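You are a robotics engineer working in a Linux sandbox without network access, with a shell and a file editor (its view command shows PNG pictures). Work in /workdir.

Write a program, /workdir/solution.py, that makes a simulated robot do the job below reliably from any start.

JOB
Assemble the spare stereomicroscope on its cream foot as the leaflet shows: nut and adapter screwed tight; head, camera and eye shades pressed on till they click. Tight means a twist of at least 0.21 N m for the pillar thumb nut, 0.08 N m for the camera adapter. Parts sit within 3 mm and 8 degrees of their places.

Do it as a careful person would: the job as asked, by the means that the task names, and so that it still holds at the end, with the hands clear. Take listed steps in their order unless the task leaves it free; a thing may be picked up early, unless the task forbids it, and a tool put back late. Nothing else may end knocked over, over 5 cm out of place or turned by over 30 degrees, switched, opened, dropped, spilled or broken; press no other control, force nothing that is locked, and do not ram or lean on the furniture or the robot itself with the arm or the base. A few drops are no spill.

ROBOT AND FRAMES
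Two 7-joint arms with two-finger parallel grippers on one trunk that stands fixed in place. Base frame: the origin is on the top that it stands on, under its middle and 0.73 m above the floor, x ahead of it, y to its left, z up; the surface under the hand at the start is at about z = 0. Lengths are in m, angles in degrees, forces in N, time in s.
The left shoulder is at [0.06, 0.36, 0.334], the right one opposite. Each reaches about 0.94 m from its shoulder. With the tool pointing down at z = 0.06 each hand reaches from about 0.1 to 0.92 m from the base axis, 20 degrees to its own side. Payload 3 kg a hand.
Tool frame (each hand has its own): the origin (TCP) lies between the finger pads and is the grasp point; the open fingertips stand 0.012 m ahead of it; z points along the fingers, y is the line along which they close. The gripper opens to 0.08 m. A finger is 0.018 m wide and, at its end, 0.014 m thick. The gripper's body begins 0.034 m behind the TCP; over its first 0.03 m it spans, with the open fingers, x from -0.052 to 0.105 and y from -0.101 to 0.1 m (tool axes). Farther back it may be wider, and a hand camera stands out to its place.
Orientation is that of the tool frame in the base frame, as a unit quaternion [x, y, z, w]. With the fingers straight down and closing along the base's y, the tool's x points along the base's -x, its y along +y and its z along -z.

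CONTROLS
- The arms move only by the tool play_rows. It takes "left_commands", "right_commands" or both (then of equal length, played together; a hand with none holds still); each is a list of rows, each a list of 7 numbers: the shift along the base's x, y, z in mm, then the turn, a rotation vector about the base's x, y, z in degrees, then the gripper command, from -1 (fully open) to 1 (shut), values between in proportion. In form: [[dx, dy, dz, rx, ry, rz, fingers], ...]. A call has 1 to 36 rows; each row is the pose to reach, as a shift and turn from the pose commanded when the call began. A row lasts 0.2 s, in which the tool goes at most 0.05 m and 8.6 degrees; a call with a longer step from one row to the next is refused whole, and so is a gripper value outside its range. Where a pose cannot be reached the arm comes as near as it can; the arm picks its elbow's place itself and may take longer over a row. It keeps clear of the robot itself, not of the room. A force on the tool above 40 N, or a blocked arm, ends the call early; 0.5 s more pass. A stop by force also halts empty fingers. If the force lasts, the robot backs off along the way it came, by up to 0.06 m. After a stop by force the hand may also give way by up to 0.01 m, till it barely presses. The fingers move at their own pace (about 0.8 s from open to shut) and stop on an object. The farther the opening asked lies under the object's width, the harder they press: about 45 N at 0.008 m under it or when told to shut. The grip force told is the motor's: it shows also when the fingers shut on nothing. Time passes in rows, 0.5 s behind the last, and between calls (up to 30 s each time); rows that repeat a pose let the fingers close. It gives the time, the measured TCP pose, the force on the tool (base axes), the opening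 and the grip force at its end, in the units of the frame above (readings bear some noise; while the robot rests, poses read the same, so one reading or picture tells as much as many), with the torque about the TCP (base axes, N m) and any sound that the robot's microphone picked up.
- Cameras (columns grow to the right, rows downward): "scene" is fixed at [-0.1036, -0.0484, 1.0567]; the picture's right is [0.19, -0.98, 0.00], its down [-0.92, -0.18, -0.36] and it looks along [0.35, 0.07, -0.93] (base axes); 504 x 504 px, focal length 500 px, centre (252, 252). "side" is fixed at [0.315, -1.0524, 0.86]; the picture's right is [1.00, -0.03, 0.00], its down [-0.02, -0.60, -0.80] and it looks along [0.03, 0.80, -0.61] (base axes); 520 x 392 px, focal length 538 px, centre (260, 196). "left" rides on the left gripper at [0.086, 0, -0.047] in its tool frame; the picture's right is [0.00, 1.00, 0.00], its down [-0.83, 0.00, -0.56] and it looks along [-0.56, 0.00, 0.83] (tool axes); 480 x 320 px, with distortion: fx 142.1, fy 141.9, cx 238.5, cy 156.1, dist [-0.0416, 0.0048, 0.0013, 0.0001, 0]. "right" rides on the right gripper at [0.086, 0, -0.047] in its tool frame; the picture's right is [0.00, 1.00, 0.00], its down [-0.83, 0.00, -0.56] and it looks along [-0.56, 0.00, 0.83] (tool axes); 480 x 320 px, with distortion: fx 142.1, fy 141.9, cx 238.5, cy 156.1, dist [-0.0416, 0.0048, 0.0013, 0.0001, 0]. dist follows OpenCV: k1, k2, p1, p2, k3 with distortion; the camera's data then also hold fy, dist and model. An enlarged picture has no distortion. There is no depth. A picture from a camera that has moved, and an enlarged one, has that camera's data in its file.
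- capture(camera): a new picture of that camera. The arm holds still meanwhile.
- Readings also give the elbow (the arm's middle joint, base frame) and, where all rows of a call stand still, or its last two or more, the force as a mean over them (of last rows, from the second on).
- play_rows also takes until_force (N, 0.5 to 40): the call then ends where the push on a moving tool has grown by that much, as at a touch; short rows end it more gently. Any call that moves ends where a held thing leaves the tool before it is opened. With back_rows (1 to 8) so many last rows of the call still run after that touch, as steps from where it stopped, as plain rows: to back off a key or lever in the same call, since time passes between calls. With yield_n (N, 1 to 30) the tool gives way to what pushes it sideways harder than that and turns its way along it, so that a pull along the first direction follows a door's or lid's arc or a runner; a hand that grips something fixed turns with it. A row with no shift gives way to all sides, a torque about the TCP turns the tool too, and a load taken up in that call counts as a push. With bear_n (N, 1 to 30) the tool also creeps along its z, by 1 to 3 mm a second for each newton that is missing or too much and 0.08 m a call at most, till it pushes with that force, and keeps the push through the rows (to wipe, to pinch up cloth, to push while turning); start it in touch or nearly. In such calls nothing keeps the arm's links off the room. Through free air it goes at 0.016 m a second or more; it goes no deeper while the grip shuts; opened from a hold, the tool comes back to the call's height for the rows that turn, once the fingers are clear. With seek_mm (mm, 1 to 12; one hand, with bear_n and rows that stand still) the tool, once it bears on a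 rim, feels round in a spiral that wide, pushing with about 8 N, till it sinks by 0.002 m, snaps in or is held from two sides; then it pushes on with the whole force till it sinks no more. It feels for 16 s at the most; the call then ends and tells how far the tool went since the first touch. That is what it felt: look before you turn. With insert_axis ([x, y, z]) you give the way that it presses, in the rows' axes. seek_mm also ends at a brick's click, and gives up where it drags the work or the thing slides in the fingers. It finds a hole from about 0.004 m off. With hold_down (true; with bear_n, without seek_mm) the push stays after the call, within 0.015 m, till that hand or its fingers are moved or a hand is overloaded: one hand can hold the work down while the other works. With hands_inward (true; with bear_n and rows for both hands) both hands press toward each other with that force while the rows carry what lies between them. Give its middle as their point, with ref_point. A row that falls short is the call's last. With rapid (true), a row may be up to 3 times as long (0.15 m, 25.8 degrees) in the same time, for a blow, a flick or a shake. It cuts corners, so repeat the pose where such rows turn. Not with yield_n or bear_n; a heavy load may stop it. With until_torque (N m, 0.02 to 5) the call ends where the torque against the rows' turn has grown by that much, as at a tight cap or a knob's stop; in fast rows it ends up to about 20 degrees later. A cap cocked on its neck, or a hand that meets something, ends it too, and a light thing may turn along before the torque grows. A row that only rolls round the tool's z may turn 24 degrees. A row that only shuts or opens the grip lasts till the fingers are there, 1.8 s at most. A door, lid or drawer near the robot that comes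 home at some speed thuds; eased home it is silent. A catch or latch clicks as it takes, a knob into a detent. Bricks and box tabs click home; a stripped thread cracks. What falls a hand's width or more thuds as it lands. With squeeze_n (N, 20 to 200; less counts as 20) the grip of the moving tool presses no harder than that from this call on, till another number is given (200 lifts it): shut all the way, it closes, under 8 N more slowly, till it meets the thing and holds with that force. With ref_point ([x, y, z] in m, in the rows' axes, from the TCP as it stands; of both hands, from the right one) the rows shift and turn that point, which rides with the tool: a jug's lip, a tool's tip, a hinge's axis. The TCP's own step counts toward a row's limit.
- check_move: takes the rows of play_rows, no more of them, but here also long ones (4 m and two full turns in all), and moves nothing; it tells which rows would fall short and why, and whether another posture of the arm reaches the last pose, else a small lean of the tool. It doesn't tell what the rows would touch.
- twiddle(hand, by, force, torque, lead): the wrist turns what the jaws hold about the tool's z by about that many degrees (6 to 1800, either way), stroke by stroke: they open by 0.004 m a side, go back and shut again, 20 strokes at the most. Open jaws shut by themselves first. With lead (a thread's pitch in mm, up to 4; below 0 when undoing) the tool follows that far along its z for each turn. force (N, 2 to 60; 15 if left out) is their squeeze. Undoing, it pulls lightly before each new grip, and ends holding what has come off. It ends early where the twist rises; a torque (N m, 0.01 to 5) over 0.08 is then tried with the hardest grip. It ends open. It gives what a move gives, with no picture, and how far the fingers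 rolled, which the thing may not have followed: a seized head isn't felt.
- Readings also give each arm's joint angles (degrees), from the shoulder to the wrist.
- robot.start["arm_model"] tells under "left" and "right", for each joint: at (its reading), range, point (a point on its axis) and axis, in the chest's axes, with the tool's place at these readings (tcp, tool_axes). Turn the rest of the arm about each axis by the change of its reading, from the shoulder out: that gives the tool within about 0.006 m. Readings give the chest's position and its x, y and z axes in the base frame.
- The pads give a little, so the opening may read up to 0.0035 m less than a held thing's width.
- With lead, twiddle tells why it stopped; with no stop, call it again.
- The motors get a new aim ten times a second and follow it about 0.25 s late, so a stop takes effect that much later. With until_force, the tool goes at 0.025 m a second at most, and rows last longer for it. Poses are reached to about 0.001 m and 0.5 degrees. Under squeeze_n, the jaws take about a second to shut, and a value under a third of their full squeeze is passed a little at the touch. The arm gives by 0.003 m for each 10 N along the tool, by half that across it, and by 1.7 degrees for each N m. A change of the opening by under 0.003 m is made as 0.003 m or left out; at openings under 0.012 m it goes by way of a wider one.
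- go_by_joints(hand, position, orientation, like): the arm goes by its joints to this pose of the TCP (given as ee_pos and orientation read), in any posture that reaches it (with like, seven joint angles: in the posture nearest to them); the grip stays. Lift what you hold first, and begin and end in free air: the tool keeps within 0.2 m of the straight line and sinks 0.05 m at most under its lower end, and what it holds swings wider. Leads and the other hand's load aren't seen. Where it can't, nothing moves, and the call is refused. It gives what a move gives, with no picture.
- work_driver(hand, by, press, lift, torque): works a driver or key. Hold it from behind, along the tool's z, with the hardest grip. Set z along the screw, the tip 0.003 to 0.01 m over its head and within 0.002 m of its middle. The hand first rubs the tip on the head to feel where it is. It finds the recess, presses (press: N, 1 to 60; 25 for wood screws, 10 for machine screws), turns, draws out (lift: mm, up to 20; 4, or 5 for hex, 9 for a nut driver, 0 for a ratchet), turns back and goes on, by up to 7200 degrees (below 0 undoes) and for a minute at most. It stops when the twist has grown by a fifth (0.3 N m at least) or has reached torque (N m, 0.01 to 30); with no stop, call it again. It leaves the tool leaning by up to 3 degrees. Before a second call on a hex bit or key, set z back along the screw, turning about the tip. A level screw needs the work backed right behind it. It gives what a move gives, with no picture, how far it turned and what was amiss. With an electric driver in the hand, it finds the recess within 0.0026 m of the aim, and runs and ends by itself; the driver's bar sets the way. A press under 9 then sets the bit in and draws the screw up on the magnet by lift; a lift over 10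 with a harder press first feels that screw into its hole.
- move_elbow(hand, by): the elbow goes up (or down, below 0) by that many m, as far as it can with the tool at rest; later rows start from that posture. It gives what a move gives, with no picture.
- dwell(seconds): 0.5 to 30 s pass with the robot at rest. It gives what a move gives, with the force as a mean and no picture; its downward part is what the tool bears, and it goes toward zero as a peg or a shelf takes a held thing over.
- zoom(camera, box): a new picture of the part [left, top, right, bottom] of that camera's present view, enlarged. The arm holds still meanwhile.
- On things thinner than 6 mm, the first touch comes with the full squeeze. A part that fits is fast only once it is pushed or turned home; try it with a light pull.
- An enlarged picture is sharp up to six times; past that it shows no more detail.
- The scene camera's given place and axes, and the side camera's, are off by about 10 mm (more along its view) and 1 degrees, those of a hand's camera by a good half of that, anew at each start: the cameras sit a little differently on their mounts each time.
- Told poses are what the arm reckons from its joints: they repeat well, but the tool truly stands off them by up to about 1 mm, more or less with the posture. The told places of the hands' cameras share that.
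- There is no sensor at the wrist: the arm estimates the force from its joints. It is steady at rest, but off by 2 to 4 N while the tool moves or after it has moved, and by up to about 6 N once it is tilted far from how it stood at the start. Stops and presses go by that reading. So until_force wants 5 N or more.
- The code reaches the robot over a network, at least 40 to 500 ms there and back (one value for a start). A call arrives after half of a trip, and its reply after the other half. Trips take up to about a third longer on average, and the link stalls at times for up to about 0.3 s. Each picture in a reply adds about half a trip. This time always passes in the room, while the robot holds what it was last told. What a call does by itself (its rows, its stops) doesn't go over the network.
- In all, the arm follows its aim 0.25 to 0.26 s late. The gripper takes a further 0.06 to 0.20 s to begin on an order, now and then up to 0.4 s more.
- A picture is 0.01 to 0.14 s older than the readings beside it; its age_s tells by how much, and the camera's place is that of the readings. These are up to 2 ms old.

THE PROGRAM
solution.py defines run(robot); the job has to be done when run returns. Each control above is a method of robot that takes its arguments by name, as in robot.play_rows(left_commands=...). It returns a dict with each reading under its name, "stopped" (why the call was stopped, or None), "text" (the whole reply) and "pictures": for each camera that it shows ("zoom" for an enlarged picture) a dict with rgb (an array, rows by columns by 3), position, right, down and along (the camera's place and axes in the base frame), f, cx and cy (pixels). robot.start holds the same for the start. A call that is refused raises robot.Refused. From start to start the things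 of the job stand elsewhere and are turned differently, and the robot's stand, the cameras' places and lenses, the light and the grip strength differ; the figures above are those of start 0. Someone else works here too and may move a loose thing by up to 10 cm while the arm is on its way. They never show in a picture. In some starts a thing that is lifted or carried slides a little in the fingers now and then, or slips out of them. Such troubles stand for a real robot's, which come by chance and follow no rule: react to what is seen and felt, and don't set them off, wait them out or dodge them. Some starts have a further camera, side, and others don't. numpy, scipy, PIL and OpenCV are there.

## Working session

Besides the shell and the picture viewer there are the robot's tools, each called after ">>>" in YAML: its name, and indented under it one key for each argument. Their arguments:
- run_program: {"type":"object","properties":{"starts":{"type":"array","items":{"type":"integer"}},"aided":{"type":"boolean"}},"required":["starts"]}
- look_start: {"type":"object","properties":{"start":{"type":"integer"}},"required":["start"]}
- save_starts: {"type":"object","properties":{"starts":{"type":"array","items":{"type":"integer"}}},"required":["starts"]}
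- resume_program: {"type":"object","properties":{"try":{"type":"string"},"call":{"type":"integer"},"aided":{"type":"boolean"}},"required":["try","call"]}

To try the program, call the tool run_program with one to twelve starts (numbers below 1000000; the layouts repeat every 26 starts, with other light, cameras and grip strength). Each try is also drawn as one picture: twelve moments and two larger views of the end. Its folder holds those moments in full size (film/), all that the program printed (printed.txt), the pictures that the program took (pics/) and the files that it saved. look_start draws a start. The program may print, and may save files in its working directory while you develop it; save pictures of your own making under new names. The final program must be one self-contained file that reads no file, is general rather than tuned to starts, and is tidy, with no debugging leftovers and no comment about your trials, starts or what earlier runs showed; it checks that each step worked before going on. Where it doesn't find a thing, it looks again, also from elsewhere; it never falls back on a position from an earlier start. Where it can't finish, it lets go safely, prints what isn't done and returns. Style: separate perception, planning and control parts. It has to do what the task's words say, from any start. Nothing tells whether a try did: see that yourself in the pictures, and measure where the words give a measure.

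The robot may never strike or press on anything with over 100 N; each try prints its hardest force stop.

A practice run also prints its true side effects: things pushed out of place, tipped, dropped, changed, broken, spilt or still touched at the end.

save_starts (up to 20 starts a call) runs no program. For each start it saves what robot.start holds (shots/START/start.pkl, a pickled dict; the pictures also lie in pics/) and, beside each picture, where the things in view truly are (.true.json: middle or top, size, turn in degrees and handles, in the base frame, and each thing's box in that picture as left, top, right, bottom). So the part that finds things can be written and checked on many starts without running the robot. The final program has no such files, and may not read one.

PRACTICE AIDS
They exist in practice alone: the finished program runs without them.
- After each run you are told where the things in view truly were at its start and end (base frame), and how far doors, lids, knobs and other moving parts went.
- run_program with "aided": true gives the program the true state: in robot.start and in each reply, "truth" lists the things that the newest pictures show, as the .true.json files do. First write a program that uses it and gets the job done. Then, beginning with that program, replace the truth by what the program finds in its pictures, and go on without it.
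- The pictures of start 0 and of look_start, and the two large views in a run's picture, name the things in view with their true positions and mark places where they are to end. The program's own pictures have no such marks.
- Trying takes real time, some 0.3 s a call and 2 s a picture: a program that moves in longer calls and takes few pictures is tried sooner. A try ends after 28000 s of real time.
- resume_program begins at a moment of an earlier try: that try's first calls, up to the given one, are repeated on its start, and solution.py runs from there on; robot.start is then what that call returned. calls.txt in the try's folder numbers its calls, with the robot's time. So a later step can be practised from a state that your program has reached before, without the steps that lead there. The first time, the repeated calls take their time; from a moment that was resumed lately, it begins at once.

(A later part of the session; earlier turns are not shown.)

```bash
cd /workdir && cat src/g_bench.py
```

```text
# ======================================================================================
# Planning: what is on the bench, and how a part gets from one place to another
# ======================================================================================

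@dataclass(eq=False)
class Part:
    kind: Kind
    pose: np.ndarray

    @property
    def centre(self):
        return transform(self.pose, self.kind.centre)

    @property
    def solids(self):
        return placed(self.kind.solids, self.pose)

    @property
    def toppled(self):
        return abs(self.pose[2, 2] - self.kind.usual_rest[2, 2]) > 0.05

    def overlaps(self, other):
        """Whether the two parts' ground plans cut each other by more than a little."""
        plans = [cv2.convexHull(np.float32(transform(p.pose, p.kind.hull)[:, :2] / MM)) for p in (self, other)]
        return cv2.intersectConvexConvex(*plans)[0] > 0.15 * min(map(cv2.contourArea, plans))

    @property
    def blocks(self):
        return [block_round(solid) for solid in self.solids if solid.top - solid.bottom > 0.5 * MM]


def joined(parts, frame=np.eye(4)):
    """Several parts taken as one."""
    solids = placed([solid for part in parts for solid in part.solids], inverse(frame))
    return Part(Kind("assembly", solids, period=360), frame)


@dataclass
class Bench:
    room: list = field(default_factory=list)        # walls, and what has not been looked at
    fixtures: list = field(default_factory=lambda: [Part(STAND, np.eye(4))])
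    fitted: list = field(default_factory=list)      # the foot, and the parts on it in the leaflet's order
    loose: list = field(default_factory=list)
    perched: Part = None                            # a part that sits on its parent but is not home yet
    head_turn: float = 0.0                          # how far the head is turned from its place

    @property
    def foot(self):
        return self.fitted[0]

    def parts(self, *without):
        return [part for part in self.fixtures + self.fitted + self.loose + [self.perched] if part not in (*without, None)]

    def blocks(self, *without):
        return self.room + [block for part in self.parts(*without) for block in part.blocks]

    def find(self, kind, which=0):
        return [part for part in self.fitted if part.kind is kind][which]

    def parent(self, step):
        return self.find(step.parent, step.which)

    def seat(self, step):
        return self.parent(step).pose @ step.seat

    def level(self, kind):
        """How many loose fits lie between the foot and a part on it."""
        return 0 if kind is FOOT else 1 + self.level(next(step.parent for step in LEAFLET if step.kind is kind))

    def forget(self, part):
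        self.loose = [other for other in self.loose if other is not part]
        self.perched = None if part is self.perched else self.perched

    def move_from(self, part, change):
        """Moves a fitted part, and all that were put on after it."""
        for later in filter(None, self.fitted[self.fitted.index(part):] + [self.perched]):
            later.pose = change @ later.pose

    def reseat(self):
        """Puts the fitted parts where they belong on the foot."""
        for part, step in zip(self.fitted[1:], LEAFLET):
            part.pose = self.seat(step) @ turn(z=self.head_turn if step.kind is HEAD else 0)


@dataclass
class Dock:
    """A place where a part is taken or left: its pose, the turns that make no difference, and the straight way out."""
    pose: np.ndarray
    turns: list
    way: np.ndarray
    length: float
    gape: float             # how much wider than the part the fingers are there
    depth: float = 0.0      # how near to the pose the hand goes
    hull: np.ndarray = None     # points on a part that may as well be drawn out along the fingers
    fall: np.ndarray = None     # how a part that is left on the table settles, in its own frame

    @cached_property
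    def poses(self):
        return self.pose @ np.array(self.turns)

    def opening(self, grip):
        return min(grip.width + self.gape, FULLY_OPEN)

    def over_table(self, grip):
        """For each of the turns, whether a hand with this grip comes from above and stays off the table."""
        tools, balls = along(self.poses @ grip.tool, self.way, self.depth), hand_balls(self.opening(grip))
        lowest = (tools[:, 2, :3] @ balls[:, :3].T + tools[:, 2, 3:] - balls[:, 3]).min(axis=1)
        return (tools[:, 2, 2] < 0.3) & (lowest > MM)

    def ways(self, tool, obstacles):
        """The ways out for a tool pose, each with its cost."""
        if abs(tool[:3, 1] @ self.way) < 0.3:
            yield 0.0, self.way
        if self.hull is not None and -0.98 < tool[2, 2] < -0.4:
            swept = self.hull - np.linspace(0.01, self.length, 8)[:, None, None] * tool[:3, 2]
            if obstacles.clearance(swept, 0.0).min() > 4 * MM:
                yield 1.0, -tool[:3, 2]


def table_dock(part):
    kind, turns = part.kind, part.kind.turns()
    if kind.reversible and part.toppled:
        turns += [choice @ shift(z=2 * kind.centre[2]) @ turn(y=180) for choice in turns]
    return Dock(part.pose, turns, UP, 0.1, 14 * MM, hull=transform(part.pose, kind.outline))


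def seat_dock(step, seat):
    return Dock(seat, step.kind.turns(), seat[:3, 2], step.entry * MM + 0.06, 10 * MM,
                step.stop * MM if step.action == "slide" else 0.0)


@dataclass
class Approach:
    """How one arm comes to a dock with a certain grip."""
    cost: float
    dock: Dock
    turn: np.ndarray        # the one chosen of the dock's turns
    way: np.ndarray
    posture: np.ndarray     # at the far end of the way
    inner: np.ndarray       # and at the dock

    @property
    def landing(self):
        """Where a part that is left on the table comes to rest."""
        return self.dock.pose @ self.turn @ self.dock.fall


@dataclass
class Transfer:
    cost: float
    hand: str
    grip: Grip
    pick: Approach
    place: Approach


def best_approach(planner, grip, dock):
    """The least awkward way to bring a grip to a dock, or None."""
    balls = hand_balls(dock.opening(grip))
    body, fingers = balls[:len(HAND_BALLS)], balls[len(HAND_BALLS):]
    tools, possible = dock.poses @ grip.tool, dock.over_table(grip)
    if possible.any():
        possible[possible] = planner.hand_clearance(along(tools[possible], dock.way, dock.depth), balls) > 0.2 * MM
    options = []
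    for choice, tool in itertools.compress(zip(dock.turns, tools), possible):
        for cost, way in dock.ways(tool, planner.obstacles):
            path = [along(tool, way, length) for length in np.linspace(dock.length, dock.depth, 7)]
            body_room = planner.hand_clearance(path, body).min()
            finger_room = planner.hand_clearance(path[:-1] + [along(path[-1], way, 5 * MM)], fingers).min()
            if body_room > 3 * MM and finger_room > 1.5 * MM:
                cost += 4 * shortfall(body_room, 0.025) + 3 * shortfall(finger_room, 0.008)
                options.append((cost, choice, way, path))
    best = None
    for crowding, choice, way, path in sorted(options, key=lambda option: option[0]):
        if best and crowding > best.cost - 0.5:
            break
        strain, postures = planner.best_run(path)
        if crowding + strain < (best.cost if best else np.inf) and (
                strain < 3 or Router(planner, PARKED, postures[0], balls).promising()):
            best = Approach(crowding + strain, dock, choice, way, postures[0], postures[-1])
    return best


def seat_costs(planners, step, seat):
    """The costs of the ways to bring a step's part to its seat."""
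    for grip, planner in itertools.product(step.kind.grips, planners.values()):
        approach = best_approach(planner, grip, seat_dock(step, seat))
        if approach:
            yield approach.cost + grip.cost


def best_turning(planner, step, part):
    """The best approach to screw a part down, if the hand has room to turn all round; else None."""
    grip, dock = SCREWING_GRIPS[step.kind], seat_dock(step, part.pose)
    sweep = [part.pose @ choice @ mm(z=-step.stop) @ grip.tool for choice in dock.turns]
    return best_approach(planner, grip, dock) if planner.hand_clearance(sweep, HAND_BALLS).min() > 3 * MM else None


def steadying_options(planners, head):
    """The ways to take the head from its side: cost, hand, grip and approach."""
    for (hand, planner), grip in itertools.product(planners.items(), STEADYING_GRIPS):
        approach = best_approach(planner, grip, Dock(head.pose, [np.eye(4)], -(head.pose @ grip.tool)[:3, 2], 0.05, 0.02))
        if approach:
            yield approach.cost + grip.cost, hand, grip, approach


def best_transfer(planners, choices, source, targets, penalty):
    """The hand and the grip that best suit the source and one of the targets; or None. The targets differ only in
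    place and are listed by preference. `penalty` rates a hand and a grip by past trouble."""
    found = []
    choices = [grip for grip in choices if all(dock.over_table(grip).any() for dock in (source, *targets[:1]))]
    for cost, hand, grip in sorted(((grip.cost + penalty(hand, grip), hand, grip) for grip in choices for hand in planners),
                                   key=lambda option: option[0]):
        if len(found) > 20 or any(cost > transfer.cost - 1 for transfer in found):
            break
        pick = best_approach(planners[hand], grip, source)
        place = pick and next(filter(None, (best_approach(planners[hand], grip, target) for target in targets)), None)
        if place:
            found.append(Transfer(cost + pick.cost + place.cost, hand, grip, pick, place))
    return min(found, key=lambda transfer: transfer.cost, default=None)


def pinch(points, tool):
    """What the pads meet of a part's points: the middle, the width, and how many mm the contacts are from the
    pads' edges. None if the contacts do not face each other."""
    x, y, z = transform(inverse(tool), points).T
    inset = np.minimum(9 * MM - np.abs(x), 11 * MM - np.abs(z - MM))
    if not (inset > 2 * MM).any():
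        return None
    low, high = y[inset > -3 * MM].min(), y[inset > -3 * MM].max()
    contacts = [(inset > 2 * MM) & (np.abs(y - side) < 1.2 * MM) for side in (low, high)]
    if not all(contact.any() for contact in contacts) or np.hypot(*(
            along[contacts[0]].mean() - along[contacts[1]].mean() for along in (x, z))) > 4 * MM:
        return None
    return (low + high) / 2, high - low, min(inset[contact].max() for contact in contacts) / MM


def grip_bodies(kind):
    """What a part can be held by: a frame whose y is a way to close the fingers on it, and its points."""
    if not kind.period:
        return [(shift(*kind.centre) @ face, np.vstack([kind.skin[0], kind.hull])) for face in (np.eye(4), turn(x=90))]
    faces = [turn(z=angle) for angle in range(0, int(kind.period), 90)] + [turn(x=90), turn(x=-90)]
    return [(block_round(solid).pose @ face, np.vstack([solid.skin(2 * MM), solid.corners()]))
            for solid in kind.solids if solid.top - solid.bottom > 0.014 for face in faces]


@cache
def spare_grips(kind):
    """Grips from all round a part, some of them with the fingertips only, for one that does not stand as it should."""
    itself, found = Obstacles(Part(kind, np.eye(4)).blocks), []
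    for (frame, points), pitch in itertools.product(grip_bodies(kind), range(-180, 180, 10)):
        for back, aside in itertools.product(range(0, 36, 5), (0, -6, 6, -12, 12, -24, 24, -34, 34)):
            tool = frame @ turn(y=pitch) @ mm(aside, 0, back) @ FINGERS_DOWN
            middle, width, inset = pinch(points, tool) or (0, 0, 0)
            tool, width = tool @ shift(y=middle), round(width, 4)
            if 0.012 < width < 0.064 and all(itself.clearance(carried(tool, balls), balls[:, 3]) > room for balls, room in (
                    (hand_balls(width + 14 * MM), 2.5 * MM), (hand_balls(width + 4 * MM), MM))):
                found.append(Grip(tool, width, 11 - min(inset, 7) + np.linalg.norm(tool[:3, 3] - kind.mass_centre) / 0.012))
    return found


def free_spots(bench):
    """Places on the table that both hands reach, the roomiest first and well apart."""
    spots = np.array([(x, y, 0.04) for x in np.arange(0.2, 0.56, 0.02) for y in np.arange(-0.4, 0.41, 0.02)
                      if np.hypot(x - 0.06, abs(y) - 0.36) > 0.25])
    room = Obstacles(bench.blocks()).clearance(spots[:, None], 0.06) - 0.1 * np.abs(spots[:, 1]) ** 2
    chosen = []
    for spot in spots[np.argsort(-room)][:np.count_nonzero(room > 0)]:
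        if all(np.linalg.norm(spot[:2] - other) > 0.12 for other in chosen):
            chosen.append(tuple(spot[:2]))
    return chosen[:6]


def spot_docks(spots, kind, rest):
    """For each way to leave a part so that it settles in a rest, the docks at these spots."""
    for twin in kind.turns(180) if rest[2, 2] < 0.9 else [np.eye(4)]:
        for pose in kind.leanings(rest @ twin):
            turns = [inverse(pose) @ turn(z=angle) @ pose for angle in range(0, 360, 15)]
            yield [Dock(shift(*spot) @ pose, turns, UP, 0.1, 14 * MM, fall=inverse(pose) @ rest @ twin) for spot in spots]


@dataclass
class Shove:
    """How shut fingers push a part over the table."""
    hand: str
    approach: Approach      # down behind the part
    path: list              # the tool's poses from there on
    change: np.ndarray      # how the part should move


SHOVE_LENGTH, SWIVEL = 0.07, 20.0
WORK_ZONE = ((0.338, -0.15), (0.39, 0.2))       # where the foot's middle lets the hands get at all the seats
SHOVING_GRIPS = [Grip(mm(z=4 + abs(pitch) / 6) @ turn(y=pitch) @ mm(z=12) @ FINGERS_DOWN, 0.0, 0.0)
                 for pitch in (0, 20, -20, 40)]


def best_push(planners, planners_without, contact, way, change):
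    """The best shove at a point of a part's side, along `way` at first, that moves the part by `change`; or None."""
    headings, found = np.array([turn(z=angle) for angle in range(0, 360, 30)]), []
    for room, grip, hand in itertools.product((0.015, 0.024), SHOVING_GRIPS, planners):
        start, planner = shift(*contact - room * way), planners_without[hand]
        touching = shift(*contact - 0.01 * way) @ headings @ grip.tool
        paths = [[blend(start @ choice @ grip.tool, change @ tool, share) for share in np.linspace(0, 1, 7)]
                 for choice, tool in zip(headings, touching)]
        free = ((planner.hand_clearance(paths, hand_balls(0.0)).min(axis=1) > 2 * MM)
                & (planners[hand].hand_clearance(touching, HAND_BALLS) > 2 * MM))
        dock = Dock(start, list(headings[free]), UP, 0.1, 0.0, hull=start[None, :3, 3] + 0.01 * UP)
        approach = free.any() and best_approach(planners[hand], grip, dock)
        if approach:
            path = next(path for path, choice in zip(paths, headings) if np.allclose(choice, approach.turn))
            runs, (count,) = planner.foresee(approach.inner[None], path)
            cost = approach.cost + planner.strain(runs)[0]
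            if count == len(path) and cost < np.inf:
                found.append((cost, Shove(hand, approach, path, change)))
    return min(found, key=lambda option: option[0], default=(0, None))[1]


def shoving_ways(bench, part):
    """The free directions in which a shove takes a part toward more room, the best first."""
    others, spots = Obstacles(bench.blocks(part)), np.array(free_spots(bench) or [(0.3, 0)])
    hull = transform(part.pose, part.kind.outline)

    def promise(move):
        place = part.centre + move
        return others.clearance((place + 0.05 * UP)[None], 0.1) - np.linalg.norm(spots - place[:2], axis=1).min() / 2

    ways = [way for way in (turn(z=angle)[:3, 0] for angle in range(0, 360, 20))
            if promise(SHOVE_LENGTH * way) > promise(0) + 0.005
            and others.clearance(hull + np.linspace(0.01, SHOVE_LENGTH + 0.01, 8)[:, None, None] * way, 0.0).min() > MM]
    return sorted(ways, key=lambda way: -promise(SHOVE_LENGTH * way))


def best_shove(planners, planners_without, bench, part):
    """A shove for a part that lies where no hand can take it, or None."""
    middle, hull = transform(part.pose, part.kind.mass_centre) * (1, 1, 0), transform(part.pose, part.kind.hull)
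    shoves = (best_push(planners, planners_without, middle + ((hull - middle) @ way).min() * way, way,
                        shift(*SHOVE_LENGTH * way)) for way in shoving_ways(bench, part))
    return next(filter(None, shoves), None)


def misplacement(foot):
    """How many mm a pose of the foot lies outside the work zone. Each degree by which the axles do not point to the
    left and the right counts as two."""
    outside = np.linalg.norm(foot[:2, 3] - np.clip(foot[:2, 3], *WORK_ZONE))
    return np.hypot(outside / MM, 2 * wrap(90 - heading(foot), 180))


def foot_pushes(foot):
    """Pushes at the foot's sides: the point, the direction and how the foot moves. Pushed in the middle of a side it
    slides; pushed at a side's end it turns about a point near its far end."""
    angle = np.clip(wrap(90 - heading(foot), 180), -SWIVEL, SWIVEL)
    for side, (depth, width) in zip(range(0, 360, 90), 2 * [(72, 56), (87, 42)]):
        frame = foot @ turn(z=side)
        way, pivot = -frame[:3, 0], frame @ mm(y=-90 * np.sign(angle))
        yield (frame @ mm(depth, width * np.sign(angle)))[:3, 3], way, pivot @ turn(z=angle) @ inverse(pivot)
        for length in (0.025, 0.045):
            yield (frame @ mm(depth))[:3, 3], way, shift(*length * way)


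def room_beside(parts, foot, change):
    """How near the foot comes to some parts when it is pushed, even if it goes a little too far."""
    poses = np.array([blend(foot.pose, change @ foot.pose, share) for share in (0.4, 0.8, 1, 1.2)])
    obstacles = Obstacles([block for part in parts for block in part.blocks])
    return obstacles.clearance(carried(poses, foot.kind.hull[::2]), 0.0).min()


def best_foot_shove(planners, planners_without, bench, home):
    """The shove that best sets the foot right without straying far from `home`, or None."""
    foot, others, options = joined(bench.fitted, bench.foot.pose), bench.parts(*bench.fitted), []
    for contact, way, change in foot_pushes(foot.pose):
        goal = change @ foot.pose
        if misplacement(goal) < misplacement(foot.pose) - 6 and room_beside(others, foot, change) > 0.01:
            options.append((misplacement(goal) + 0.3 * gap(goal, home) / MM, contact, way, change))
    shoves = (best_push(planners, planners_without, *push) for _, *push in sorted(options, key=lambda option: option[0]))
    return next(filter(None, shoves), None)
```

```bash
cd /workdir && for d in runs/0[5-7]*; do n=$(grep -c -v "^The microscope" $d/printed.txt 2>/dev/null); if grep -q "no longer between" $d/printed.txt 2>/dev/null; then echo "$d slips=$(grep -c 'no longer between' $d/printed.txt) end=$(grep -E '^(The microscope is|Stopped)' $d/printed.txt | cut -c1-60)"; fi; done; ls runs | wc -l; ls -d runs/0[5-7]* | wc -l; cat dev/drop.py; cat dev/log.py | head -150
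```

```text
130
47

# development only: lets go of parts in the air, to practise finding and righting them
RNG=np.random.default_rng(int(time.time())); DROPPED=set(); P_DROP=float(1.0)
_pk=Handler.pick
def pick(s,T,part,step):
    _pk(s,T,part,step); i=LEAFLET.index(step)
    if i in DROPPED or T.place.dock.fall is not None: return
    DROPPED.add(i)
    if RNG.random()>P_DROP: return
    arm=s.mover.arms[T.hand]; pl=s.mover.planner(T.hand); home=arm.aim
    for _ in range(10):
        pose=along(home,UP,-RNG.uniform(0,.05))@turn(y=RNG.uniform(-35,20))@turn(x=RNG.uniform(-8,8))
        if pl.hand_clearance(pose,s.mover.balls(T.hand))>.012 and pl.foresee(arm.posture[None],fine_path([home,pose]))[1][0]==len(fine_path([home,pose])): break
    else: pose=home
    arm.move(pose); arm.open(arm.opening+.012); s.mover.loads[T.hand]=None; arm.move(along(arm.aim,UP,.03)); raise Surprise('DROP')
Handler.pick=pick


# ---- development logging ----
import pickle,time,sys,traceback
np.set_printoptions(suppress=True,linewidth=220,precision=2)
def tw(T): t=twist_between(np.eye(4),T); return np.append(t[:3]/MM,np.degrees(t[3:])).round(1)
LOG=[]; NC=[0]; FULL=open('detail.txt','w'); SHEETS=[]; JOB=[None]
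def say(*a): print(*a,file=FULL,flush=True)
_print=print
def print(*a,**k):
    if 'file' not in k: _print('!!',*a,file=FULL,flush=True)
    _print(*a,**k)
_vi=View.__init__
def _init(s,picture,pose,cover=(),wood=None):
    _vi(s,picture,pose,cover,wood); s.id=len(LOG)
    LOG.append(dict(tag=f'{len(LOG)}',jpg=cv2.imencode('.png',picture['rgb'])[1],f=s.focal,cx=s.centre[0],cy=s.centre[1],pose=pose,items={},wood=wood,known=picture.get('known'),call=NC[0],fits=[]))
View.__init__=_init
_rel=relocate
def relocate(views,part,doubt,frame=None,reach=0.0,swings=(0,),axes=((1,0,0),(0,1,0))):
    f=_rel(views,part,doubt,frame,reach,swings,axes); who=sys._getframe(1).f_code.co_name
    if who=='<genexpr>': who='find_load'
    if who not in('sharpen','identify','judged','<listcomp>','fit') and (who!='confirms' or f.support<.3):
        fr=shift(*part.centre) if frame is None else frame
        say(f'    v{views[-1].id}',who,part.kind.name,tw(inverse(fr)@f.pose@inverse(part.pose)@fr),round(f.support,2),'col %.2f'%views[-1].colour_match(part) if who=='bears_out' else '')
        e=LOG[views[-1].id]; e['fits'].append((who,part.kind.name,part.pose.copy(),f.pose.copy(),f.support,frame))
        if part.kind.name!='assembly': e['items'][part.kind.name]=f.pose
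    return f
_call=Link.call
def call(s,name,**kw):
    NC[0]+=1
    try: r=_call(s,name,**kw)
    except Trouble as t: say('      #',NC[0],t); raise
    TRUTH[0]=(lambda t: t.get('things') if isinstance(t,dict) else t)(r.get('truth')) or TRUTH[0]
    std=('stops so far','head pan, tilt','arm_model','stopped','text','t','pictures','truth','halt')
    ex={k:v for k,v in r.items() if k not in std and not any(k.endswith(e) for e in('ee_pos','orientation','wrist_force','wrist_torque','width','gripper_force','joint angles','elbow','chest position','chest axes',"tool's z of",'of its own','mean force','pressing with')) and not k.startswith('stopped in')}
    st=r.get('stopped') or ''
    if 'changed by as much' in st: st=''
    if ex or st: say('      #',NC[0],name,st[:160],ex)
    return r
Link.call=call
def wrap_method(cls,name,before=None,after=None):
    orig=getattr(cls,name)
    def f(s,*a,**k):
        if before: before(s,*a,**k)
        r=orig(s,*a,**k)
        if after: after(s,r,*a,**k)
        return r
    setattr(cls,name,f)
CUR=[None]
def where(arm):
    j=JOB[0]; load=j.mover.loads[arm.hand]
    if load and CUR[0] and j.mover.exits[arm.hand] is not None: return tw(inverse(j.bench.seat(CUR[0])@load.place.turn)@arm.pose@load.in_tool)
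    return ''
wrap_method(Arm,'feel',after=lambda s,r,pose,force,*a: say('    feel',NC[0],force,'HALT' if r['halt'] else 'free',where(s) if len(where(s)) else tw(inverse(pose)@s.pose),s.force))
wrap_method(Arm,'seek',after=lambda s,r,*a: say('    seek',NC[0],where(s),s.force))
wrap_method(Arm,'twiddle',before=lambda s,*a: TW.append((s.aim,s.link.reading['t'])),after=lambda s,r,*a: say('    stroke',tw(inverse(TW[-1][0])@s.pose),round(s.opening*1000,1),s.posture.round(),round(s.link.reading['t']-TW[-1][1]))); TW=[]
wrap_method(Arm,'close',after=lambda s,r: say('    closed',NC[0],round(s.opening*1000,1),s.read('gripper_force')))
def start_step(s,step):
    CUR[0]=step; say('== step',LEAFLET.index(step),step.kind.name,'call',NC[0],'t',s.mover.link.reading['t'],'foot',tw(s.bench.foot.pose)[[0,1,5]],'head',round(s.bench.head_turn,1))
wrap_method(Job,'do',before=start_step)
wrap_method(Handler,'pick',before=lambda s,T,part,step: say('  pick',T.hand,(part.centre*1000).round(),'up %.2f'%part.pose[2,2],'grip',tw(T.grip.tool@FINGERS_DOWN),'cost %.1f %.1f %.1f'%(T.cost,T.pick.cost,T.place.cost),T.pick.posture.round(),T.place.posture.round()))
wrap_method(Handler,'steady_head',before=lambda s,h,g,a,o: say('  steady',h,tw(g.tool@FINGERS_DOWN),round(a.cost,1),a.posture.round()))
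wrap_method(Handler,'screw',before=lambda s,h,a,*r: say('  screw',h,round(a.cost,1),a.posture.round()))
wrap_method(Handler,'set_down',before=lambda s,h: say('  set down',h,tw(s.mover.loads[h].place.dock.pose)))
wrap_method(Observer,'find_on_seat',after=lambda s,r,view,step: say('  ON SEAT',step.kind.name,tw(inverse(s.bench.seat(step))@s.bench.perched.pose)))
wrap_method(HandCamera,'calibrate',after=lambda s,r,S,foot: len(S)>4 and say('  miss',len(S),round(r*1000,1)))
wrap_method(Surveyor,'follow_microscope',after=lambda s,r,*a: say('follow',r,tw(s.bench.foot.pose)))
wrap_method(Observer,'head_offset',after=lambda s,r: say('HEAD OFFSET',tw(r)))
wrap_method(Surveyor,'calibrate',after=lambda s,r,h: say('cal',h,r,tw(s.cameras[h].correction),tw(s.bench.foot.pose)))
def loose(s,r,*a): say('loose',len(s.bench.loose),[(p.kind.name,*(p.centre[:2]*1000).round().astype(int).tolist()) for p in s.bench.loose if not a or p.pose[2,2]<.9],'missing',[k.name for k in s.missing()],'top',s.top.ravel(),'easel',[tw(p.pose)[[0,1,5]] for p in s.bench.fixtures[1:]])
wrap_method(Surveyor,'explore',after=loose); wrap_method(Surveyor,'update',after=loose)
wrap_method(HandCamera,'zoom',before=lambda s,b: np.linalg.norm(s.arm.force)>9 and say('  FORCE',s.arm.hand,s.arm.force,s.arm.posture.round()))
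wrap_method(Mover,'route',after=lambda s,r,h,q: (not r or np.abs(s.arms[h].posture-q).max()>6) and say('  ROUTE',h,r,s.arms[h].posture.round(),q.round()))
wrap_method(Handler,'shove',before=lambda s,v,p,f: say('  SHOVE',p.kind.name,v.hand,round(v.approach.cost,1),tw(v.path[0]@FINGERS_DOWN),(v.path[-1][:3,3]*1000).round(),v.approach.posture.round()))
def loadlog(s,r,h):
    load=s.mover.loads[h]; arm=s.mover.arms[h]; k=load.part.kind; c=transform(arm.pose@load.in_tool,k.centre); LOG[-1]['items'][k.name]=s.cameras[h].tool_in(type('V',(),dict(pose=LOG[-1]['pose'])))@load.in_tool
    T=[t for t in (TRUTH[0] or []) if k.name in t.get('name','')]; err=''
    if T: err=min(((np.array(t['centre'])-c)@arm.pose[:3,:3]*1000 for t in T),key=np.linalg.norm).round(1)
    say('  LOAD',len(LOG)-1,k.name,tw(load.in_tool@inverse(load.as_gripped)),'truth-est',err)
wrap_method(Observer,'find_load',after=loadlog); TRUTH=[None]
_id=identify; EXAMS=[]
def identify(views,kind,spot,reach):
    p=_id(views,kind,spot,reach); say('  EXAM',kind.name,[v.id for v in views],*(['NONE',spot] if p is None else ['up',p[2,:3].round(2),(transform(p,kind.centre)*1000).round()]))
    for v in views if p is not None else (): LOG[v.id]['items'][kind.name]=p
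    EXAMS.append(dict(kind=kind.name,ids=[v.id for v in views],covers=[[(s.paint,s.profile/MM,s.core/MM,s.at) for s in v.cover] for v in views],spot=spot,pose=p)); pickle.dump(EXAMS,open('exams.pkl','wb'))
    return p
def run(robot):
    j=JOB[0]=Job(robot); t=time.process_time()
    try: j.run()
    except Exception: print(traceback.format_exc()[-1500:])
    finally:
        pickle.dump(LOG,open('log.pkl','wb')); b=j.bench
        pickle.dump(dict(fitted=[(p.kind.name,p.pose) for p in b.fitted],loose=[(p.kind.name,p.pose) for p in b.loose],fixtures=[(p.kind.name,p.pose) for p in b.fixtures],top=j.surveyor.top,cor={h:c.correction for h,c in j.observer.cameras.items()}),open('state.pkl','wb'))
        print('calls',NC[0],'t',j.mover.link.reading['t'],'cpu',round(time.process_time()-t))
```

```bash
cd /workdir && cat src/b_xkit.py; cat src/i_mover.py
```

```text
# Each paint against the bench's wood, in logarithms: red to green, blue to green, how far these may stray,
# and the least and the greatest brightness.
PAINTS = dict(cream=(-0.21, 0.23, 0.15, -0.3, 3), black=(-0.2, 0.25, 0.32, -3, 0.05),
              metal=(-0.23, 0.29, 0.25, -3, 3), glass=(-0.38, 0.43, 0.3, -3, 3), blue=(-0.55, 0.8, 0.3, -3, 3),
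              green=(-0.88, 0, 0.4, -3, 3), red=(0.6, 0.22, 0.45, -3, 3), yellow=(-0.05, -0.2, 0.45, -3, 3))
GROUNDS = dict(wood=(0, 0, 0.1, -0.8, 3), mat=(-0.68, 0.54, 0.1, -0.9, 3), line=(-0.52, 0.46, 0.1, -0.45, 3))


@dataclass(eq=False)
class Grip:
    tool: np.ndarray        # the tool's pose in the part's frame
    width: float
    cost: float


def grips(width, heights, pitches=(0,), yaws=(0,), at=(0, 0), back=0.0, cost=0.0):
    """Grips across a part. A pitch above 0 leans the hand away from its camera; `back` draws it out a little."""
    return [Grip(mm(*at, height) @ turn(z=yaw) @ turn(y=pitch) @ mm(z=back) @ FINGERS_DOWN, width * MM,
                 cost + abs(pitch) / 20 + 0.3 * rank)
            for rank, height in enumerate(heights) for pitch in pitches for yaw in yaws]


@dataclass(eq=False)
class Kind:
    """A sort of part. Its frame stands under the hole or shank by which it is fitted, with z as in the assembly."""
    name: str
    solids: list
    grips: list = field(default_factory=list)
    period: float = 0.0     # the least turn about z that makes no difference; 0 for a round part
    lies: bool = False      # whether it is laid out on its side
    reversible: bool = False

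    def turns(self, step=15):
        """The turns about z, at least `step` apart, that make no difference."""
        return [turn(z=angle) for angle in np.arange(0, 360, self.period or step)]

    @cached_property
    def hull(self):
        return np.concatenate([solid.corners() for solid in self.solids])

    @cached_property
    def outline(self):
        """A few of the hull's points, spread over it."""
        corners = self.hull[ConvexHull(self.hull).vertices]
        return corners[::len(corners) // 40 + 1]

    @cached_property
    def centre(self):
        return (self.hull.min(axis=0) + self.hull.max(axis=0)) / 2

    @cached_property
    def radius(self):
        return np.linalg.norm(self.hull - self.centre, axis=1).max()

    @cached_property
    def grain(self):
        return np.clip(self.radius / 18, 1.6 * MM, 5 * MM)

    @cached_property
    def skin(self):
        """Points spread over the faces, and the number of each one's paint."""
        patches = [solid.skin(self.grain) for solid in self.solids]
        paints = [list(PAINTS).index(solid.paint) for solid in self.solids]
        return np.concatenate(patches), np.repeat(paints, [len(patch) for patch in patches])

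    @cached_property
    def mass_centre(self):
        return np.average([solid.skin(self.grain).mean(axis=0) for solid in self.solids], axis=0,
                          weights=[solid.volume for solid in self.solids])

    @cached_property
    def rests(self):
        """The ways in which the part can stay on a table, with its centre over the origin; the most upright first."""
        faces = ConvexHull(self.hull - self.mass_centre).equations
        footings = -faces[:, None, :3] * faces[:, None, 3:]
        if self.period:
            leans = np.cross(faces[:, None, :3], np.vstack([np.eye(3), -np.eye(3)]))
            footings = footings + 0.04 * faces[:, None, 3:] * leans
        stable = (footings @ faces[:, :3].T + faces[:, 3]).max(axis=(1, 2)) < 0.02 * MM
        downs = [-UP]
        for down in faces[stable][np.argsort(-faces[stable, 3]), :3]:
            down = down if self.period else np.array([-np.hypot(*down[:2]), 0, down[2]])
            twins = [down * (side, side, end) for side in ((1, -1) if self.period == 180 else (1,))
                     for end in ((1, -1) if self.reversible else (1,))]
            if all(angle_between(twin, other) > 20 for other in downs for twin in twins):
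                downs.append(down)
        tilts = [turn(*unit(np.cross(down, -UP) + (0, 1e-9, 0)) * angle_between(down, -UP))
                 for down in sorted(downs, key=lambda down: down[2])]
        return [shift(*-transform(t, self.centre)[:2], -transform(t, self.hull)[:, 2].min()) @ t for t in tilts]

    @property
    def usual_rest(self):
        return self.rests[1 if self.lies else 0]

    def leanings(self, rest):
        """A rest, and the poses tilted over each side of it from which the part surely falls back to it."""
        poses, hull = [rest], transform(rest, self.hull)
        for axis in np.vstack([np.eye(3)[:2], -np.eye(3)[:2]]):
            tilts = [turn(*axis * angle) for angle in range(0, 56, 2)]
            heights = [transform(t @ rest, self.mass_centre)[2] - transform(t, hull)[:, 2].min() for t in tilts]
            safe = int(0.6 * np.append(np.diff(heights) > 0, False).argmin())
            pivot = hull[transform(tilts[safe], hull)[:, 2].argmin()]
            poses += [shift(*pivot[:2]) @ tilts[safe] @ shift(*-pivot) @ rest] if safe > 3 else []
        return poses


LEANS = (0, 15, -15, 30, -25, 42, 51)
TUBES = [mm(side * 30, -19.4, 42) @ turn(x=30) for side in (1, -1)]
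AXLES = [mm(z=26) @ turn(y=side * 90) for side in (1, -1)]

ARM_BASES = [solid.moved(mm(60, side * 360)) for side in (1, -1) for solid in (
    rod("cream", 10, 0, 20, core=(74, 85), at=mm(-70)), rod("cream", 72, 0, 60, core=(40, 0), at=mm(-40)),
    rod("cream", 64, 60, 140, core=(20, 0), at=mm(-20)), rod("cream", 57, 140, 330))]
STAND = Kind("robot's stand", [rod("black", 49, 0, 88), rod("black", 1, 87, 110, core=(96, 27), at=mm(-22)),
                               rod("black", 26, 0, 900, at=mm(-14, 0, 108) @ turn(y=-9)), *ARM_BASES])
EASEL = Kind("leaflet", [
    rod("cream", 1, -4, 0, core=(149, 210), at=mm(z=4) @ turn(y=-61) @ mm(150)),
    rod("metal", 1, 0, 3, core=(94, 210), at=mm(95))], period=360)
FOOT = Kind("microscope foot", [
    rod("cream", 15.5, 0, 15.6, bevel=1, core=(56.8, 71.8)),
    rod("cream", 8, 15.6, 18.5, core=(57.6, 45.7), at=mm(y=-26.8)),
    tube("cream", 28.8, 28.9, 18.4, 18.5, at=mm(y=-27)),
    rod("cream", 4, 15.6, 65, core=(14.9, 11.9), at=mm(y=57)),
    rod("metal", 1, 65, 136.4, core=(10.8, 7.8), at=mm(y=57)),
    rod("metal", 4.7, 136.4, 150.5, at=mm(y=57)),
    *(rod("metal", 2.1, 18.5, 30.2, at=mm(side * 50, -19)) for side in (1, -1))], period=360)
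DISC = Kind("stage disc", [rod("cream", 28, 0, 8.8)],
            grips(55.5, (17.2, 18.5), LEANS) + grips(55.5, (18.2,), (52, 54), at=(7, 0), cost=1), reversible=True)
CLIP = Kind("stage clip", [rod("metal", 8.5, 0, 17.7, bevel=0.8, hole=3.9),
                           rod("metal", 0.1, 6.1, 7.1, core=(13.9, 3.4), at=mm(22))],
            grips(17, (16.5, 18), LEANS, (0, 180)) + grips(17, (21,), LEANS[:3], range(15, 360, 30), cost=1), period=360)
COLLAR = Kind("stop collar", [Solid("black", (1.2, 0), (5.5, 0), (5.5, 23.8), (1.2, 23.8), core=(12.8, 9.8))],
              grips(30.6, (26,), LEANS) + grips(36.6, (26,), LEANS, (90,)), period=180, reversible=True)
FOCUS_ARM = Kind("focus arm", [
    Solid("cream", (0.1, 0), (8, 0), (8, 47.6), (0.1, 47.6), core=(12.2, 9.2)),
    rod("cream", 2, 16.5, 32.9, core=(12.8, 18.7), at=mm(y=-36.2)),
    tube("cream", 26.6, 29.8, 18.9, 33.7, at=mm(y=-84)),
    rod("cream", 1.5, 0, 16.5, core=(8.5, 3.5), at=mm(y=-50)),
    rod("metal", 3, -38, 38, at=AXLES[0]), rod("metal", 9.2, -21.9, 21.9, at=AXLES[0])],
    grips(29.6, (33,), LEANS, (90, -90), at=(0, -36)) + grips(34.4, (48,), LEANS, (0, 180), cost=1)
    + grips(59.6, (31,), LEANS, (90, -90), at=(0, -84), cost=3), period=360)
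NUT = Kind("pillar thumb nut", [rod("black", 15.1, 0, 19, bevel=1.5, hole=6.3)], grips(31, (16.5,), LEANS))
WHEEL = Kind("focus wheel", [
    Solid("blue", (0, 4.2), (4.2, 0), (17.9, 0), (18.7, 0.8), (18.7, 18.5), (17.2, 20), (0, 20)),
    rod("metal", 9, 20, 20.2)],
    grips(37, (18,), (45, 30, 15, 0, -15)))
LIGHT = Kind("light ring", [
    Solid("black", (19.3, 0), (23.5, 0), (25.5, 2), (25.5, 21.5), (29.3, 21.5), (29.3, 35), (20.7, 35), (19.3, 33.4)),
    tube("cream", 25, 25.6, 2.8, 6.6), tube("yellow", 28.8, 29.4, 24.9, 31.2)], grips(58.5, (37,), LEANS))
OBJECTIVE = Kind("zoom objective", [
    rod("black", 18.7, 0, 43), tube("red", 18.2, 18.8, 3.4, 7.4), rod("cream", 26, 43, 52.7),
    rod("metal", 21.3, 52.7, 87, bevel=1.5), rod("glass", 14.9, 87, 87.1)], grips(43, (77,), LEANS))
ZOOM_RING = Kind("zoom ring", [tube("black", 22.7, 27.8, 0, 19.8)], grips(55.5, (18,), LEANS), reversible=True)
HEAD = Kind("binocular head", [
    rod("cream", 9.8, 13.8, 38.7, core=(35, 18)), tube("cream", 22, 26, 0, 13.8),
    rod("metal", 8.8, 38.7, 51.6, bevel=1, at=mm(y=12.1)), rod("glass", 6.8, 51.6, 51.7, at=mm(y=12.1)),
    *(tube("black", 11.3, 13.8, 3, 23.8, at=pose) for pose in TUBES)],
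    grips(55.6, (40,), (0,), (0, 180)), period=360)
ADAPTER = Kind("camera adapter", [rod("metal", 14.2, 0, 31.7), rod("black", 10.8, 31.7, 41, bevel=1)],
               grips(28.5, (21,), (-45, -60, -75, -90, 75, 90), back=4), lies=True)
CAMERA = Kind("camera", [
    tube("black", 12.8, 19.9, 0, 9.5), rod("red", 21.9, 9.5, 33.7, bevel=2), rod("glass", 13, 33.7, 33.9)],
    grips(43.8, (26,), LEANS))
EYEPIECE = Kind("eyepiece", [
    rod("metal", 10, 0, 19.3), rod("black", 14.3, 19.3, 41.2), tube("cream", 13.8, 14.4, 20.7, 22.8),
    rod("black", 12, 41.2, 49, bevel=1.2), rod("glass", 9, 49, 49.1)], grips(28, (37,), LEANS))
SHADE = Kind("eye shade", [Solid("green", (12.3, 0), (15.6, 0), (15.6, 8.2), (18, 17.2), (15.4, 17.2), (12.3, 8.2))],
             grips(36, (16,), LEANS))


@dataclass(eq=False)
class Step:
    """How one part is fitted. Heights are in mm above its seat."""
    kind: Kind
    parent: Kind            # the part that takes it
    seat: np.ndarray        # its pose in the parent's frame
    entry: float            # the height at which it first meets its parent
    action: str = "set"     # set, slide, press or screw
    stop: float = 0.0       # the height down to which a light push has to bring it
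    effort: float = 0.0     # the hardest push in N, or the twist in N m
    pitch: float = 0.0      # of a thread, in mm
    which: int = 0          # of two parents of one kind


LEAFLET = [
    Step(DISC, FOOT, mm(0, -27, 16), 4, stop=2),
    *(Step(CLIP, FOOT, mm(side * 50, -19, 19.5) @ turn(z=90 + side * 90), 12, stop=2) for side in (1, -1)),
    Step(COLLAR, FOOT, mm(0, 57, 66), 86, "slide", 28),
    Step(FOCUS_ARM, FOOT, mm(0, 57, 90), 62, stop=4),
    Step(NUT, FOCUS_ARM, mm(z=48), 14, "screw", 7.8, effort=0.36, pitch=1.25),
    *(Step(WHEEL, FOCUS_ARM, axle @ mm(z=23), 15) for axle in AXLES),
    Step(LIGHT, FOCUS_ARM, mm(0, -84, 12.3), 22, stop=4),
    Step(OBJECTIVE, LIGHT, mm(z=-8), 43, stop=4),
    Step(ZOOM_RING, OBJECTIVE, mm(z=54), 34, stop=4),
    Step(HEAD, OBJECTIVE, mm(z=74), 14, "press", 5, effort=32),
    Step(ADAPTER, HEAD, mm(0, 12.1, 40.3), 11.4, "screw", 2.7, effort=0.22, pitch=1.0),
    Step(CAMERA, ADAPTER, mm(z=31.7), 10, "press", 6.5, effort=30),
    *(Step(EYEPIECE, HEAD, pose @ mm(z=4.5), 20, stop=1) for pose in TUBES),
    *(Step(SHADE, EYEPIECE, mm(z=41.2), 8, "press", 2, effort=22, which=which) for which in (0, 1))]

HEAD_STEP = next(step for step in LEAFLET if step.kind is HEAD)

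SCREWING_GRIPS = {NUT: grips(31, (16.5,))[0], ADAPTER: grips(28.5, (29,))[0]}
STEADYING_GRIPS = [grip for side in (1, -1) for pitch in (-90, -80, -70, -60)
                   for grip in grips(58, (25,), (pitch,), (90 + side * 90,), (side * 38, 0), cost=pitch / 10 + 4.5)]


# ======================================================================================
# Control: taking the arms through the room
# ======================================================================================

@dataclass
class Load:
    part: Part
    grip: Grip
    as_gripped: np.ndarray  # the part's pose in the tool frame when it was taken
    in_tool: np.ndarray     # and when it was last seen
    place: Approach         # where it is to go
    failures: int = 0


def other_hand(hand):
    return HANDS[1 - HANDS.index(hand)]


class Mover:
    """Routes one arm at a time through free air. The other one is parked first, unless it is steadying the work."""

    def __init__(self, link, bench):
        self.link, self.bench = link, bench
        self.arms = {hand: Arm(link, hand) for hand in HANDS}
        self.loads = dict.fromkeys(HANDS)
        self.exits = dict.fromkeys(HANDS)       # for a hand in a dock, the pose from which it went in
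        self.steadying = None

    def lift_hands(self):
        for arm in self.arms.values():
            arm.move(shift(-0.04, 0, 0.14) @ arm.aim)

    def room_taken(self):
        """The lowest and the highest corner of a ground plan that holds both arms as they stand, with a margin."""
        balls = np.vstack([arm_balls(arm.kinematics, arm.posture, arm.opening) for arm in self.arms.values()])
        places, radii = balls[:, :2], balls[:, 3:] + Router.MARGIN
        return (places - radii).min(axis=0), (places + radii).max(axis=0)

    def planner(self, hand, *without, other_posture=None):
        """A planner for one arm. Unless told otherwise, the other one is taken to be parked if it need not stay."""
        other = self.arms[other_hand(hand)]
        if other_posture is None:
            other_posture = other.posture if other.hand == self.steadying else PARKED
        balls = arm_balls(other.kinematics, other_posture, other.opening)
        balls[np.flatnonzero(LINK_OF_BALL == 0), 3] += SHOULDER_BERTH
        posts = [post(x, y, r, z - r, z + r) for x, y, z, r in balls]
        return Planner(self.arms[hand].kinematics, self.bench.blocks(*without) + posts)

    def planners(self, *without):
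        return {hand: self.planner(hand, *without) for hand in HANDS if hand != self.steadying}

    def without_loose_parts(self):
        """A mover to plan with, on a copy of the bench that is cleared of its loose parts."""
        mover = copy.copy(self)
        mover.bench = replace(self.bench, fitted=list(self.bench.fitted), loose=[], perched=None)
        return mover

    def balls(self, hand):
        arm, load = self.arms[hand], self.loads[hand]
        balls = hand_balls(max(arm.opening, arm.asked_opening))
        if load is None:
            return balls
        hull = transform(load.in_tool, load.part.kind.outline)
        return np.vstack([balls, np.column_stack([hull, np.full(len(hull), 3 * MM)])])

    def route(self, hand, posture):
        """Takes an arm to a posture. Tells whether there was a free way."""
        arm = self.arms[hand]
        planner = self.planner(hand, other_posture=self.arms[other_hand(hand)].posture)
        stages = Router(planner, arm.posture, posture, self.balls(hand)).way()
        for path, end in stages or ():
            arm.follow(path)
            arm.take_posture(end)
        return bool(stages)

    def park(self, hand):
        arm = self.arms[hand]
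        if gap(arm.pose, arm.kinematics.tool(PARKED)) > 0.03 and not self.route(hand, PARKED):
            raise Trouble(f"the {hand} arm has no free way to its parking place")

    def make_room(self, hand):
        if other_hand(hand) != self.steadying:
            self.park(other_hand(hand))

    def arrive(self, hand, approach):
        """Takes a hand to the far end of a dock."""
        self.make_room(hand)
        if not self.route(hand, approach.posture):
            raise Trouble(f"the {hand} arm has no free way")
        self.exits[hand] = self.arms[hand].aim

    def withdraw(self, hand):
        """Takes a hand straight out of its dock, slowly at first and without turning it."""
        arm, exit = self.arms[hand], self.exits[hand]
        if exit is not None:
            end = arm.aim.copy()
            end[:3, 3] = exit[:3, 3]
            near = blend(arm.aim, end, min(0.03 / max(gap(arm.aim, end), 1e-6), 1))
            arm.follow(fine_path([arm.aim, near], 0.008)[1:] + fine_path([near, end])[1:])
            self.exits[hand] = None

    def visit(self, hand, poses):
        """Goes to the least awkward of some tool poses in free air. Tells whether one could be reached."""
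        self.make_room(hand)
        planner, now, options = self.planner(hand), self.arms[hand].posture, []
        for pose in poses:
            if planner.hand_clearance(pose, self.balls(hand)) > 0.025:
                cost, postures = planner.best_run([pose])
                options += [(cost + np.abs(postures[0] - now).max() / 200, postures[0])] if cost < 6 else []
        return any(self.route(hand, posture) for _, posture in sorted(options, key=lambda o: o[0])[:3])
```

```bash
cd /workdir && ls runs | tail -48 | tr '\n' ' '; echo; ls runs/075_start119; for d in runs/*; do if [ -s $d/printed.txt ]; then echo "$d: $(grep -v '^calls\|^The microscope is' $d/printed.txt | cut -c1-70 | head -3 | tr '\n' '|')"; fi; done | tail -45 | cut -c1-220
```

```text
049_start30 050_start30 051_start27 051_start30 051_start34 052_start13 052_start14 052_start15 052_start16 053_start14 054_start14 055_start14 056_start14 057_start16 058_start17 058_start18 058_start19 058_start20 059_start20 060_start20 061_start20 062_start20 063_start0 063_start20 064_start20 065_start20 066_start21 066_start22 066_start23 066_start24 066_start25 067_start21 068_start21 069_start21 070_start21 071_start21 072_start21 073_start21 074_start10 074_start4 075_start108 075_start111 075_start114 075_start117 075_start118 075_start119 075_start124 075_start125 
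calls.txt
detail.txt
exams.pkl
film
film.png
log.pkl
pics
printed.txt
solution.py
state.pkl
runs/051_start27: eyepiece: the eyepiece is not where it was|
runs/051_start30: focus arm: the right arm was held up: stopped in row 7 (right hand): t|zoom objective: the left arm was held up: stopped in row 7 (left hand)|
runs/051_start34: zoom ring: the fingers met something on their way to the zoom ring|eyepiece: the left arm was held up: stopped in row 7 (left hand): the |eyepiece: the right arm was held up: stopped in row 16 (right ha
runs/052_start13: 
runs/052_start14: stage disc: the stage disc is not where it was|stage disc: the stage disc is not where it was|stage disc: the stage disc is not where it was|
runs/052_start15: 
runs/052_start16: focus arm: the right arm was held up: stopped in row 4 (right hand): t|eyepiece: the left arm was held up: stopped in row 7 (left hand): the |
runs/054_start14: 
runs/055_start14: stage disc: the stage disc is not where it was|stage disc: the stage disc is not where it was|stage disc: the stage disc is not where it was|
runs/056_start14: stage clip: the left arm was held up: stopped in row 5 (left hand): th|stage clip: the stage clip sits 2 mm high and 10 degrees off|zoom ring: the left arm was held up: stopped in row 5 (left hand): the
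runs/057_start16: 
runs/058_start17: stage disc: the stage disc is not where it was|
runs/058_start18: pillar thumb nut: the pillar thumb nut is not where it was|
runs/058_start19: 
runs/058_start20: stage clip: no hand can bring the stage clip to its seat|stage clip: no hand can bring the stage clip to its seat|stage clip: no hand can bring the stage clip to its seat|
runs/059_start20: 
runs/060_start20: cost 3.099427472103722 right [333.4 202.1  -0.    0.    0.  159.3]|open [-0.   0.2 -0.1 -0.2 -0.1  0.3] [-0.6  0.5  0.5] [-0.04 -0.15 -0.|closed [ 0.   0.4 -0.1 -0.1 -0.1  0.1] [-0.4  0.9  0.3] [-0.11 -
runs/061_start20: right 0.0 expected [317.6 175.1 139.4] found [317.4 167.3 144.7]|Traceback (most recent call last):|  File "solution.py", line 2919, in run|
runs/062_start20: left 3.4 [403.8 116.   16.   -0.   -0.  -60. ] expected [306.5 217.9 1|right 1.0 [264.8 321.5  18.6   0.   20.    0. ] expected [322.3 194.9 |left 4.5 [205.2 162.6  18.6   5.2 -19.5  29.7] expected [350
runs/063_start0: 
runs/063_start20: stage disc: the fingers met something while pushing the microscope foo|stage disc: the fingers met something while pushing the microscope foo|stop collar: the stop collar sits 4 mm high and 0 degrees of
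runs/064_start20: 5 right lean -0.17 y.way 0.87 miss [0.3 0.8 3.4] [(0, -8, -11, 0)]|5 right lean 0.00 y.way 0.96 miss [ -1.7 -10.2   4.4] [(0, 10, 6, -4)]|8 left lean 0.30 y.way 0.49 miss [-12.2  -4.   10.6] [(1, 0, -2,
runs/065_start20: right [ -38. -111.] tilt 20 at [319.4 170.2 144.9] miss [ 1.8 -5.   5.|right [ 96. -60.] tilt 20 at [339.6 151.9 128.5] miss [-1.9  3.8  3.6]|none|
runs/066_start21: camera adapter: no hand can steady the head|camera adapter: no hand can steady the head|camera adapter: no hand can steady the head|
runs/066_start22: zoom ring: the zoom ring is not where it was|
runs/066_start23: eye shade: the right arm was held up: stopped in row 12 (right hand): |
runs/066_start24: 
runs/066_start25: stage clip: the stage clip sits 0 mm high and 6 degrees off|pillar thumb nut: the pillar thumb nut is not where it was|zoom objective: the zoom objective is not where it was|
runs/067_start21: camera adapter: the left arm was held up: stopped in row 1 (left hand)|
runs/068_start21: {'stopped': None, 't': 1075.3, 'left_ee_pos': [0.1574, -0.2582, 0.0175|{'stopped': None, 't': 1078.0, 'left_ee_pos': [0.1573, -0.258, 0.0238]|{'stopped': None, 't': 1078.9, 'left_ee_pos': [0.1571, -0.25
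runs/069_start21: t: 1078.7|left_ee_pos: [0.1511, -0.2596, 0.0208]|left_orientation: [-0.228, 0.894, -0.101, -0.372]|
runs/070_start21: 4 every row is in reach|5 every row is in reach|6 every row is in reach|
runs/071_start21: (-4, 0) {'stopped': None, 'text': 'every row is in reach', 'every row |(-4.8, -0.7) {'stopped': None, 'text': 'every row is in reach', 'every|(-6, -1) {'stopped': None, 'text': "left hand would fall sho
runs/072_start21: held [(0, 2.9), (5, 2.9), (10, 2.9), (15, 2.9), (20, 2.9), (30, 3.2), |0.0439 [0.1574, -0.2583, 0.0175] [-0.233, 0.895, -0.099, -0.367]|open [(0, 2.9), (5, 2.9), (10, 2.9), (15, 2.9), (20, 2.9), (30, 3.
runs/073_start21: camera 0 0 120 120   x   x   x   x   o|camera 0 25 122 122 122   x   x   x   o|camera 0 50 124 124 124 118 108   x   x|
runs/074_start10: expected [313.8 -71.5 -89.2] found [314.1 -74.1 -87.7]|expected [327.8 -73.6 -87.7] found [325.9 -72.6 -89.1]|done 12|
runs/074_start4: expected [280.1 -22.6  91. ] found [282.9 -23.   90.4]|done 55|expected [282.7  -1.6  90.4] found [282.5  -0.1  89.9]|
runs/075_start108: focus wheel: the focus wheel is not where it was|eyepiece: the fingers met something on their way to the eyepiece|
runs/075_start111: 
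runs/075_start114: stop collar: the stop collar is not where it was|focus wheel: the right arm was held up: stopped in row 5 (right hand):|eyepiece: the left arm has no free way|
runs/075_start117: 
runs/075_start118: camera: the left arm was held up: stopped in row 7 (left hand): the he|camera: the right arm was held up: stopped in row 7 (right hand): the |
runs/075_start119: stage disc: the right arm was held up: stopped in row 5 (right hand): |camera: the left arm was held up: stopped in row 10 (left hand): the h|eye shade: the right arm was held up: stopped in row 6 (rig
runs/075_start124: stage disc: the binocular head is not where it was|focus wheel: the focus wheel sits 5 mm high and 0 degrees off|focus wheel: the focus wheel is not to be seen on its seat|
runs/075_start125: 
```

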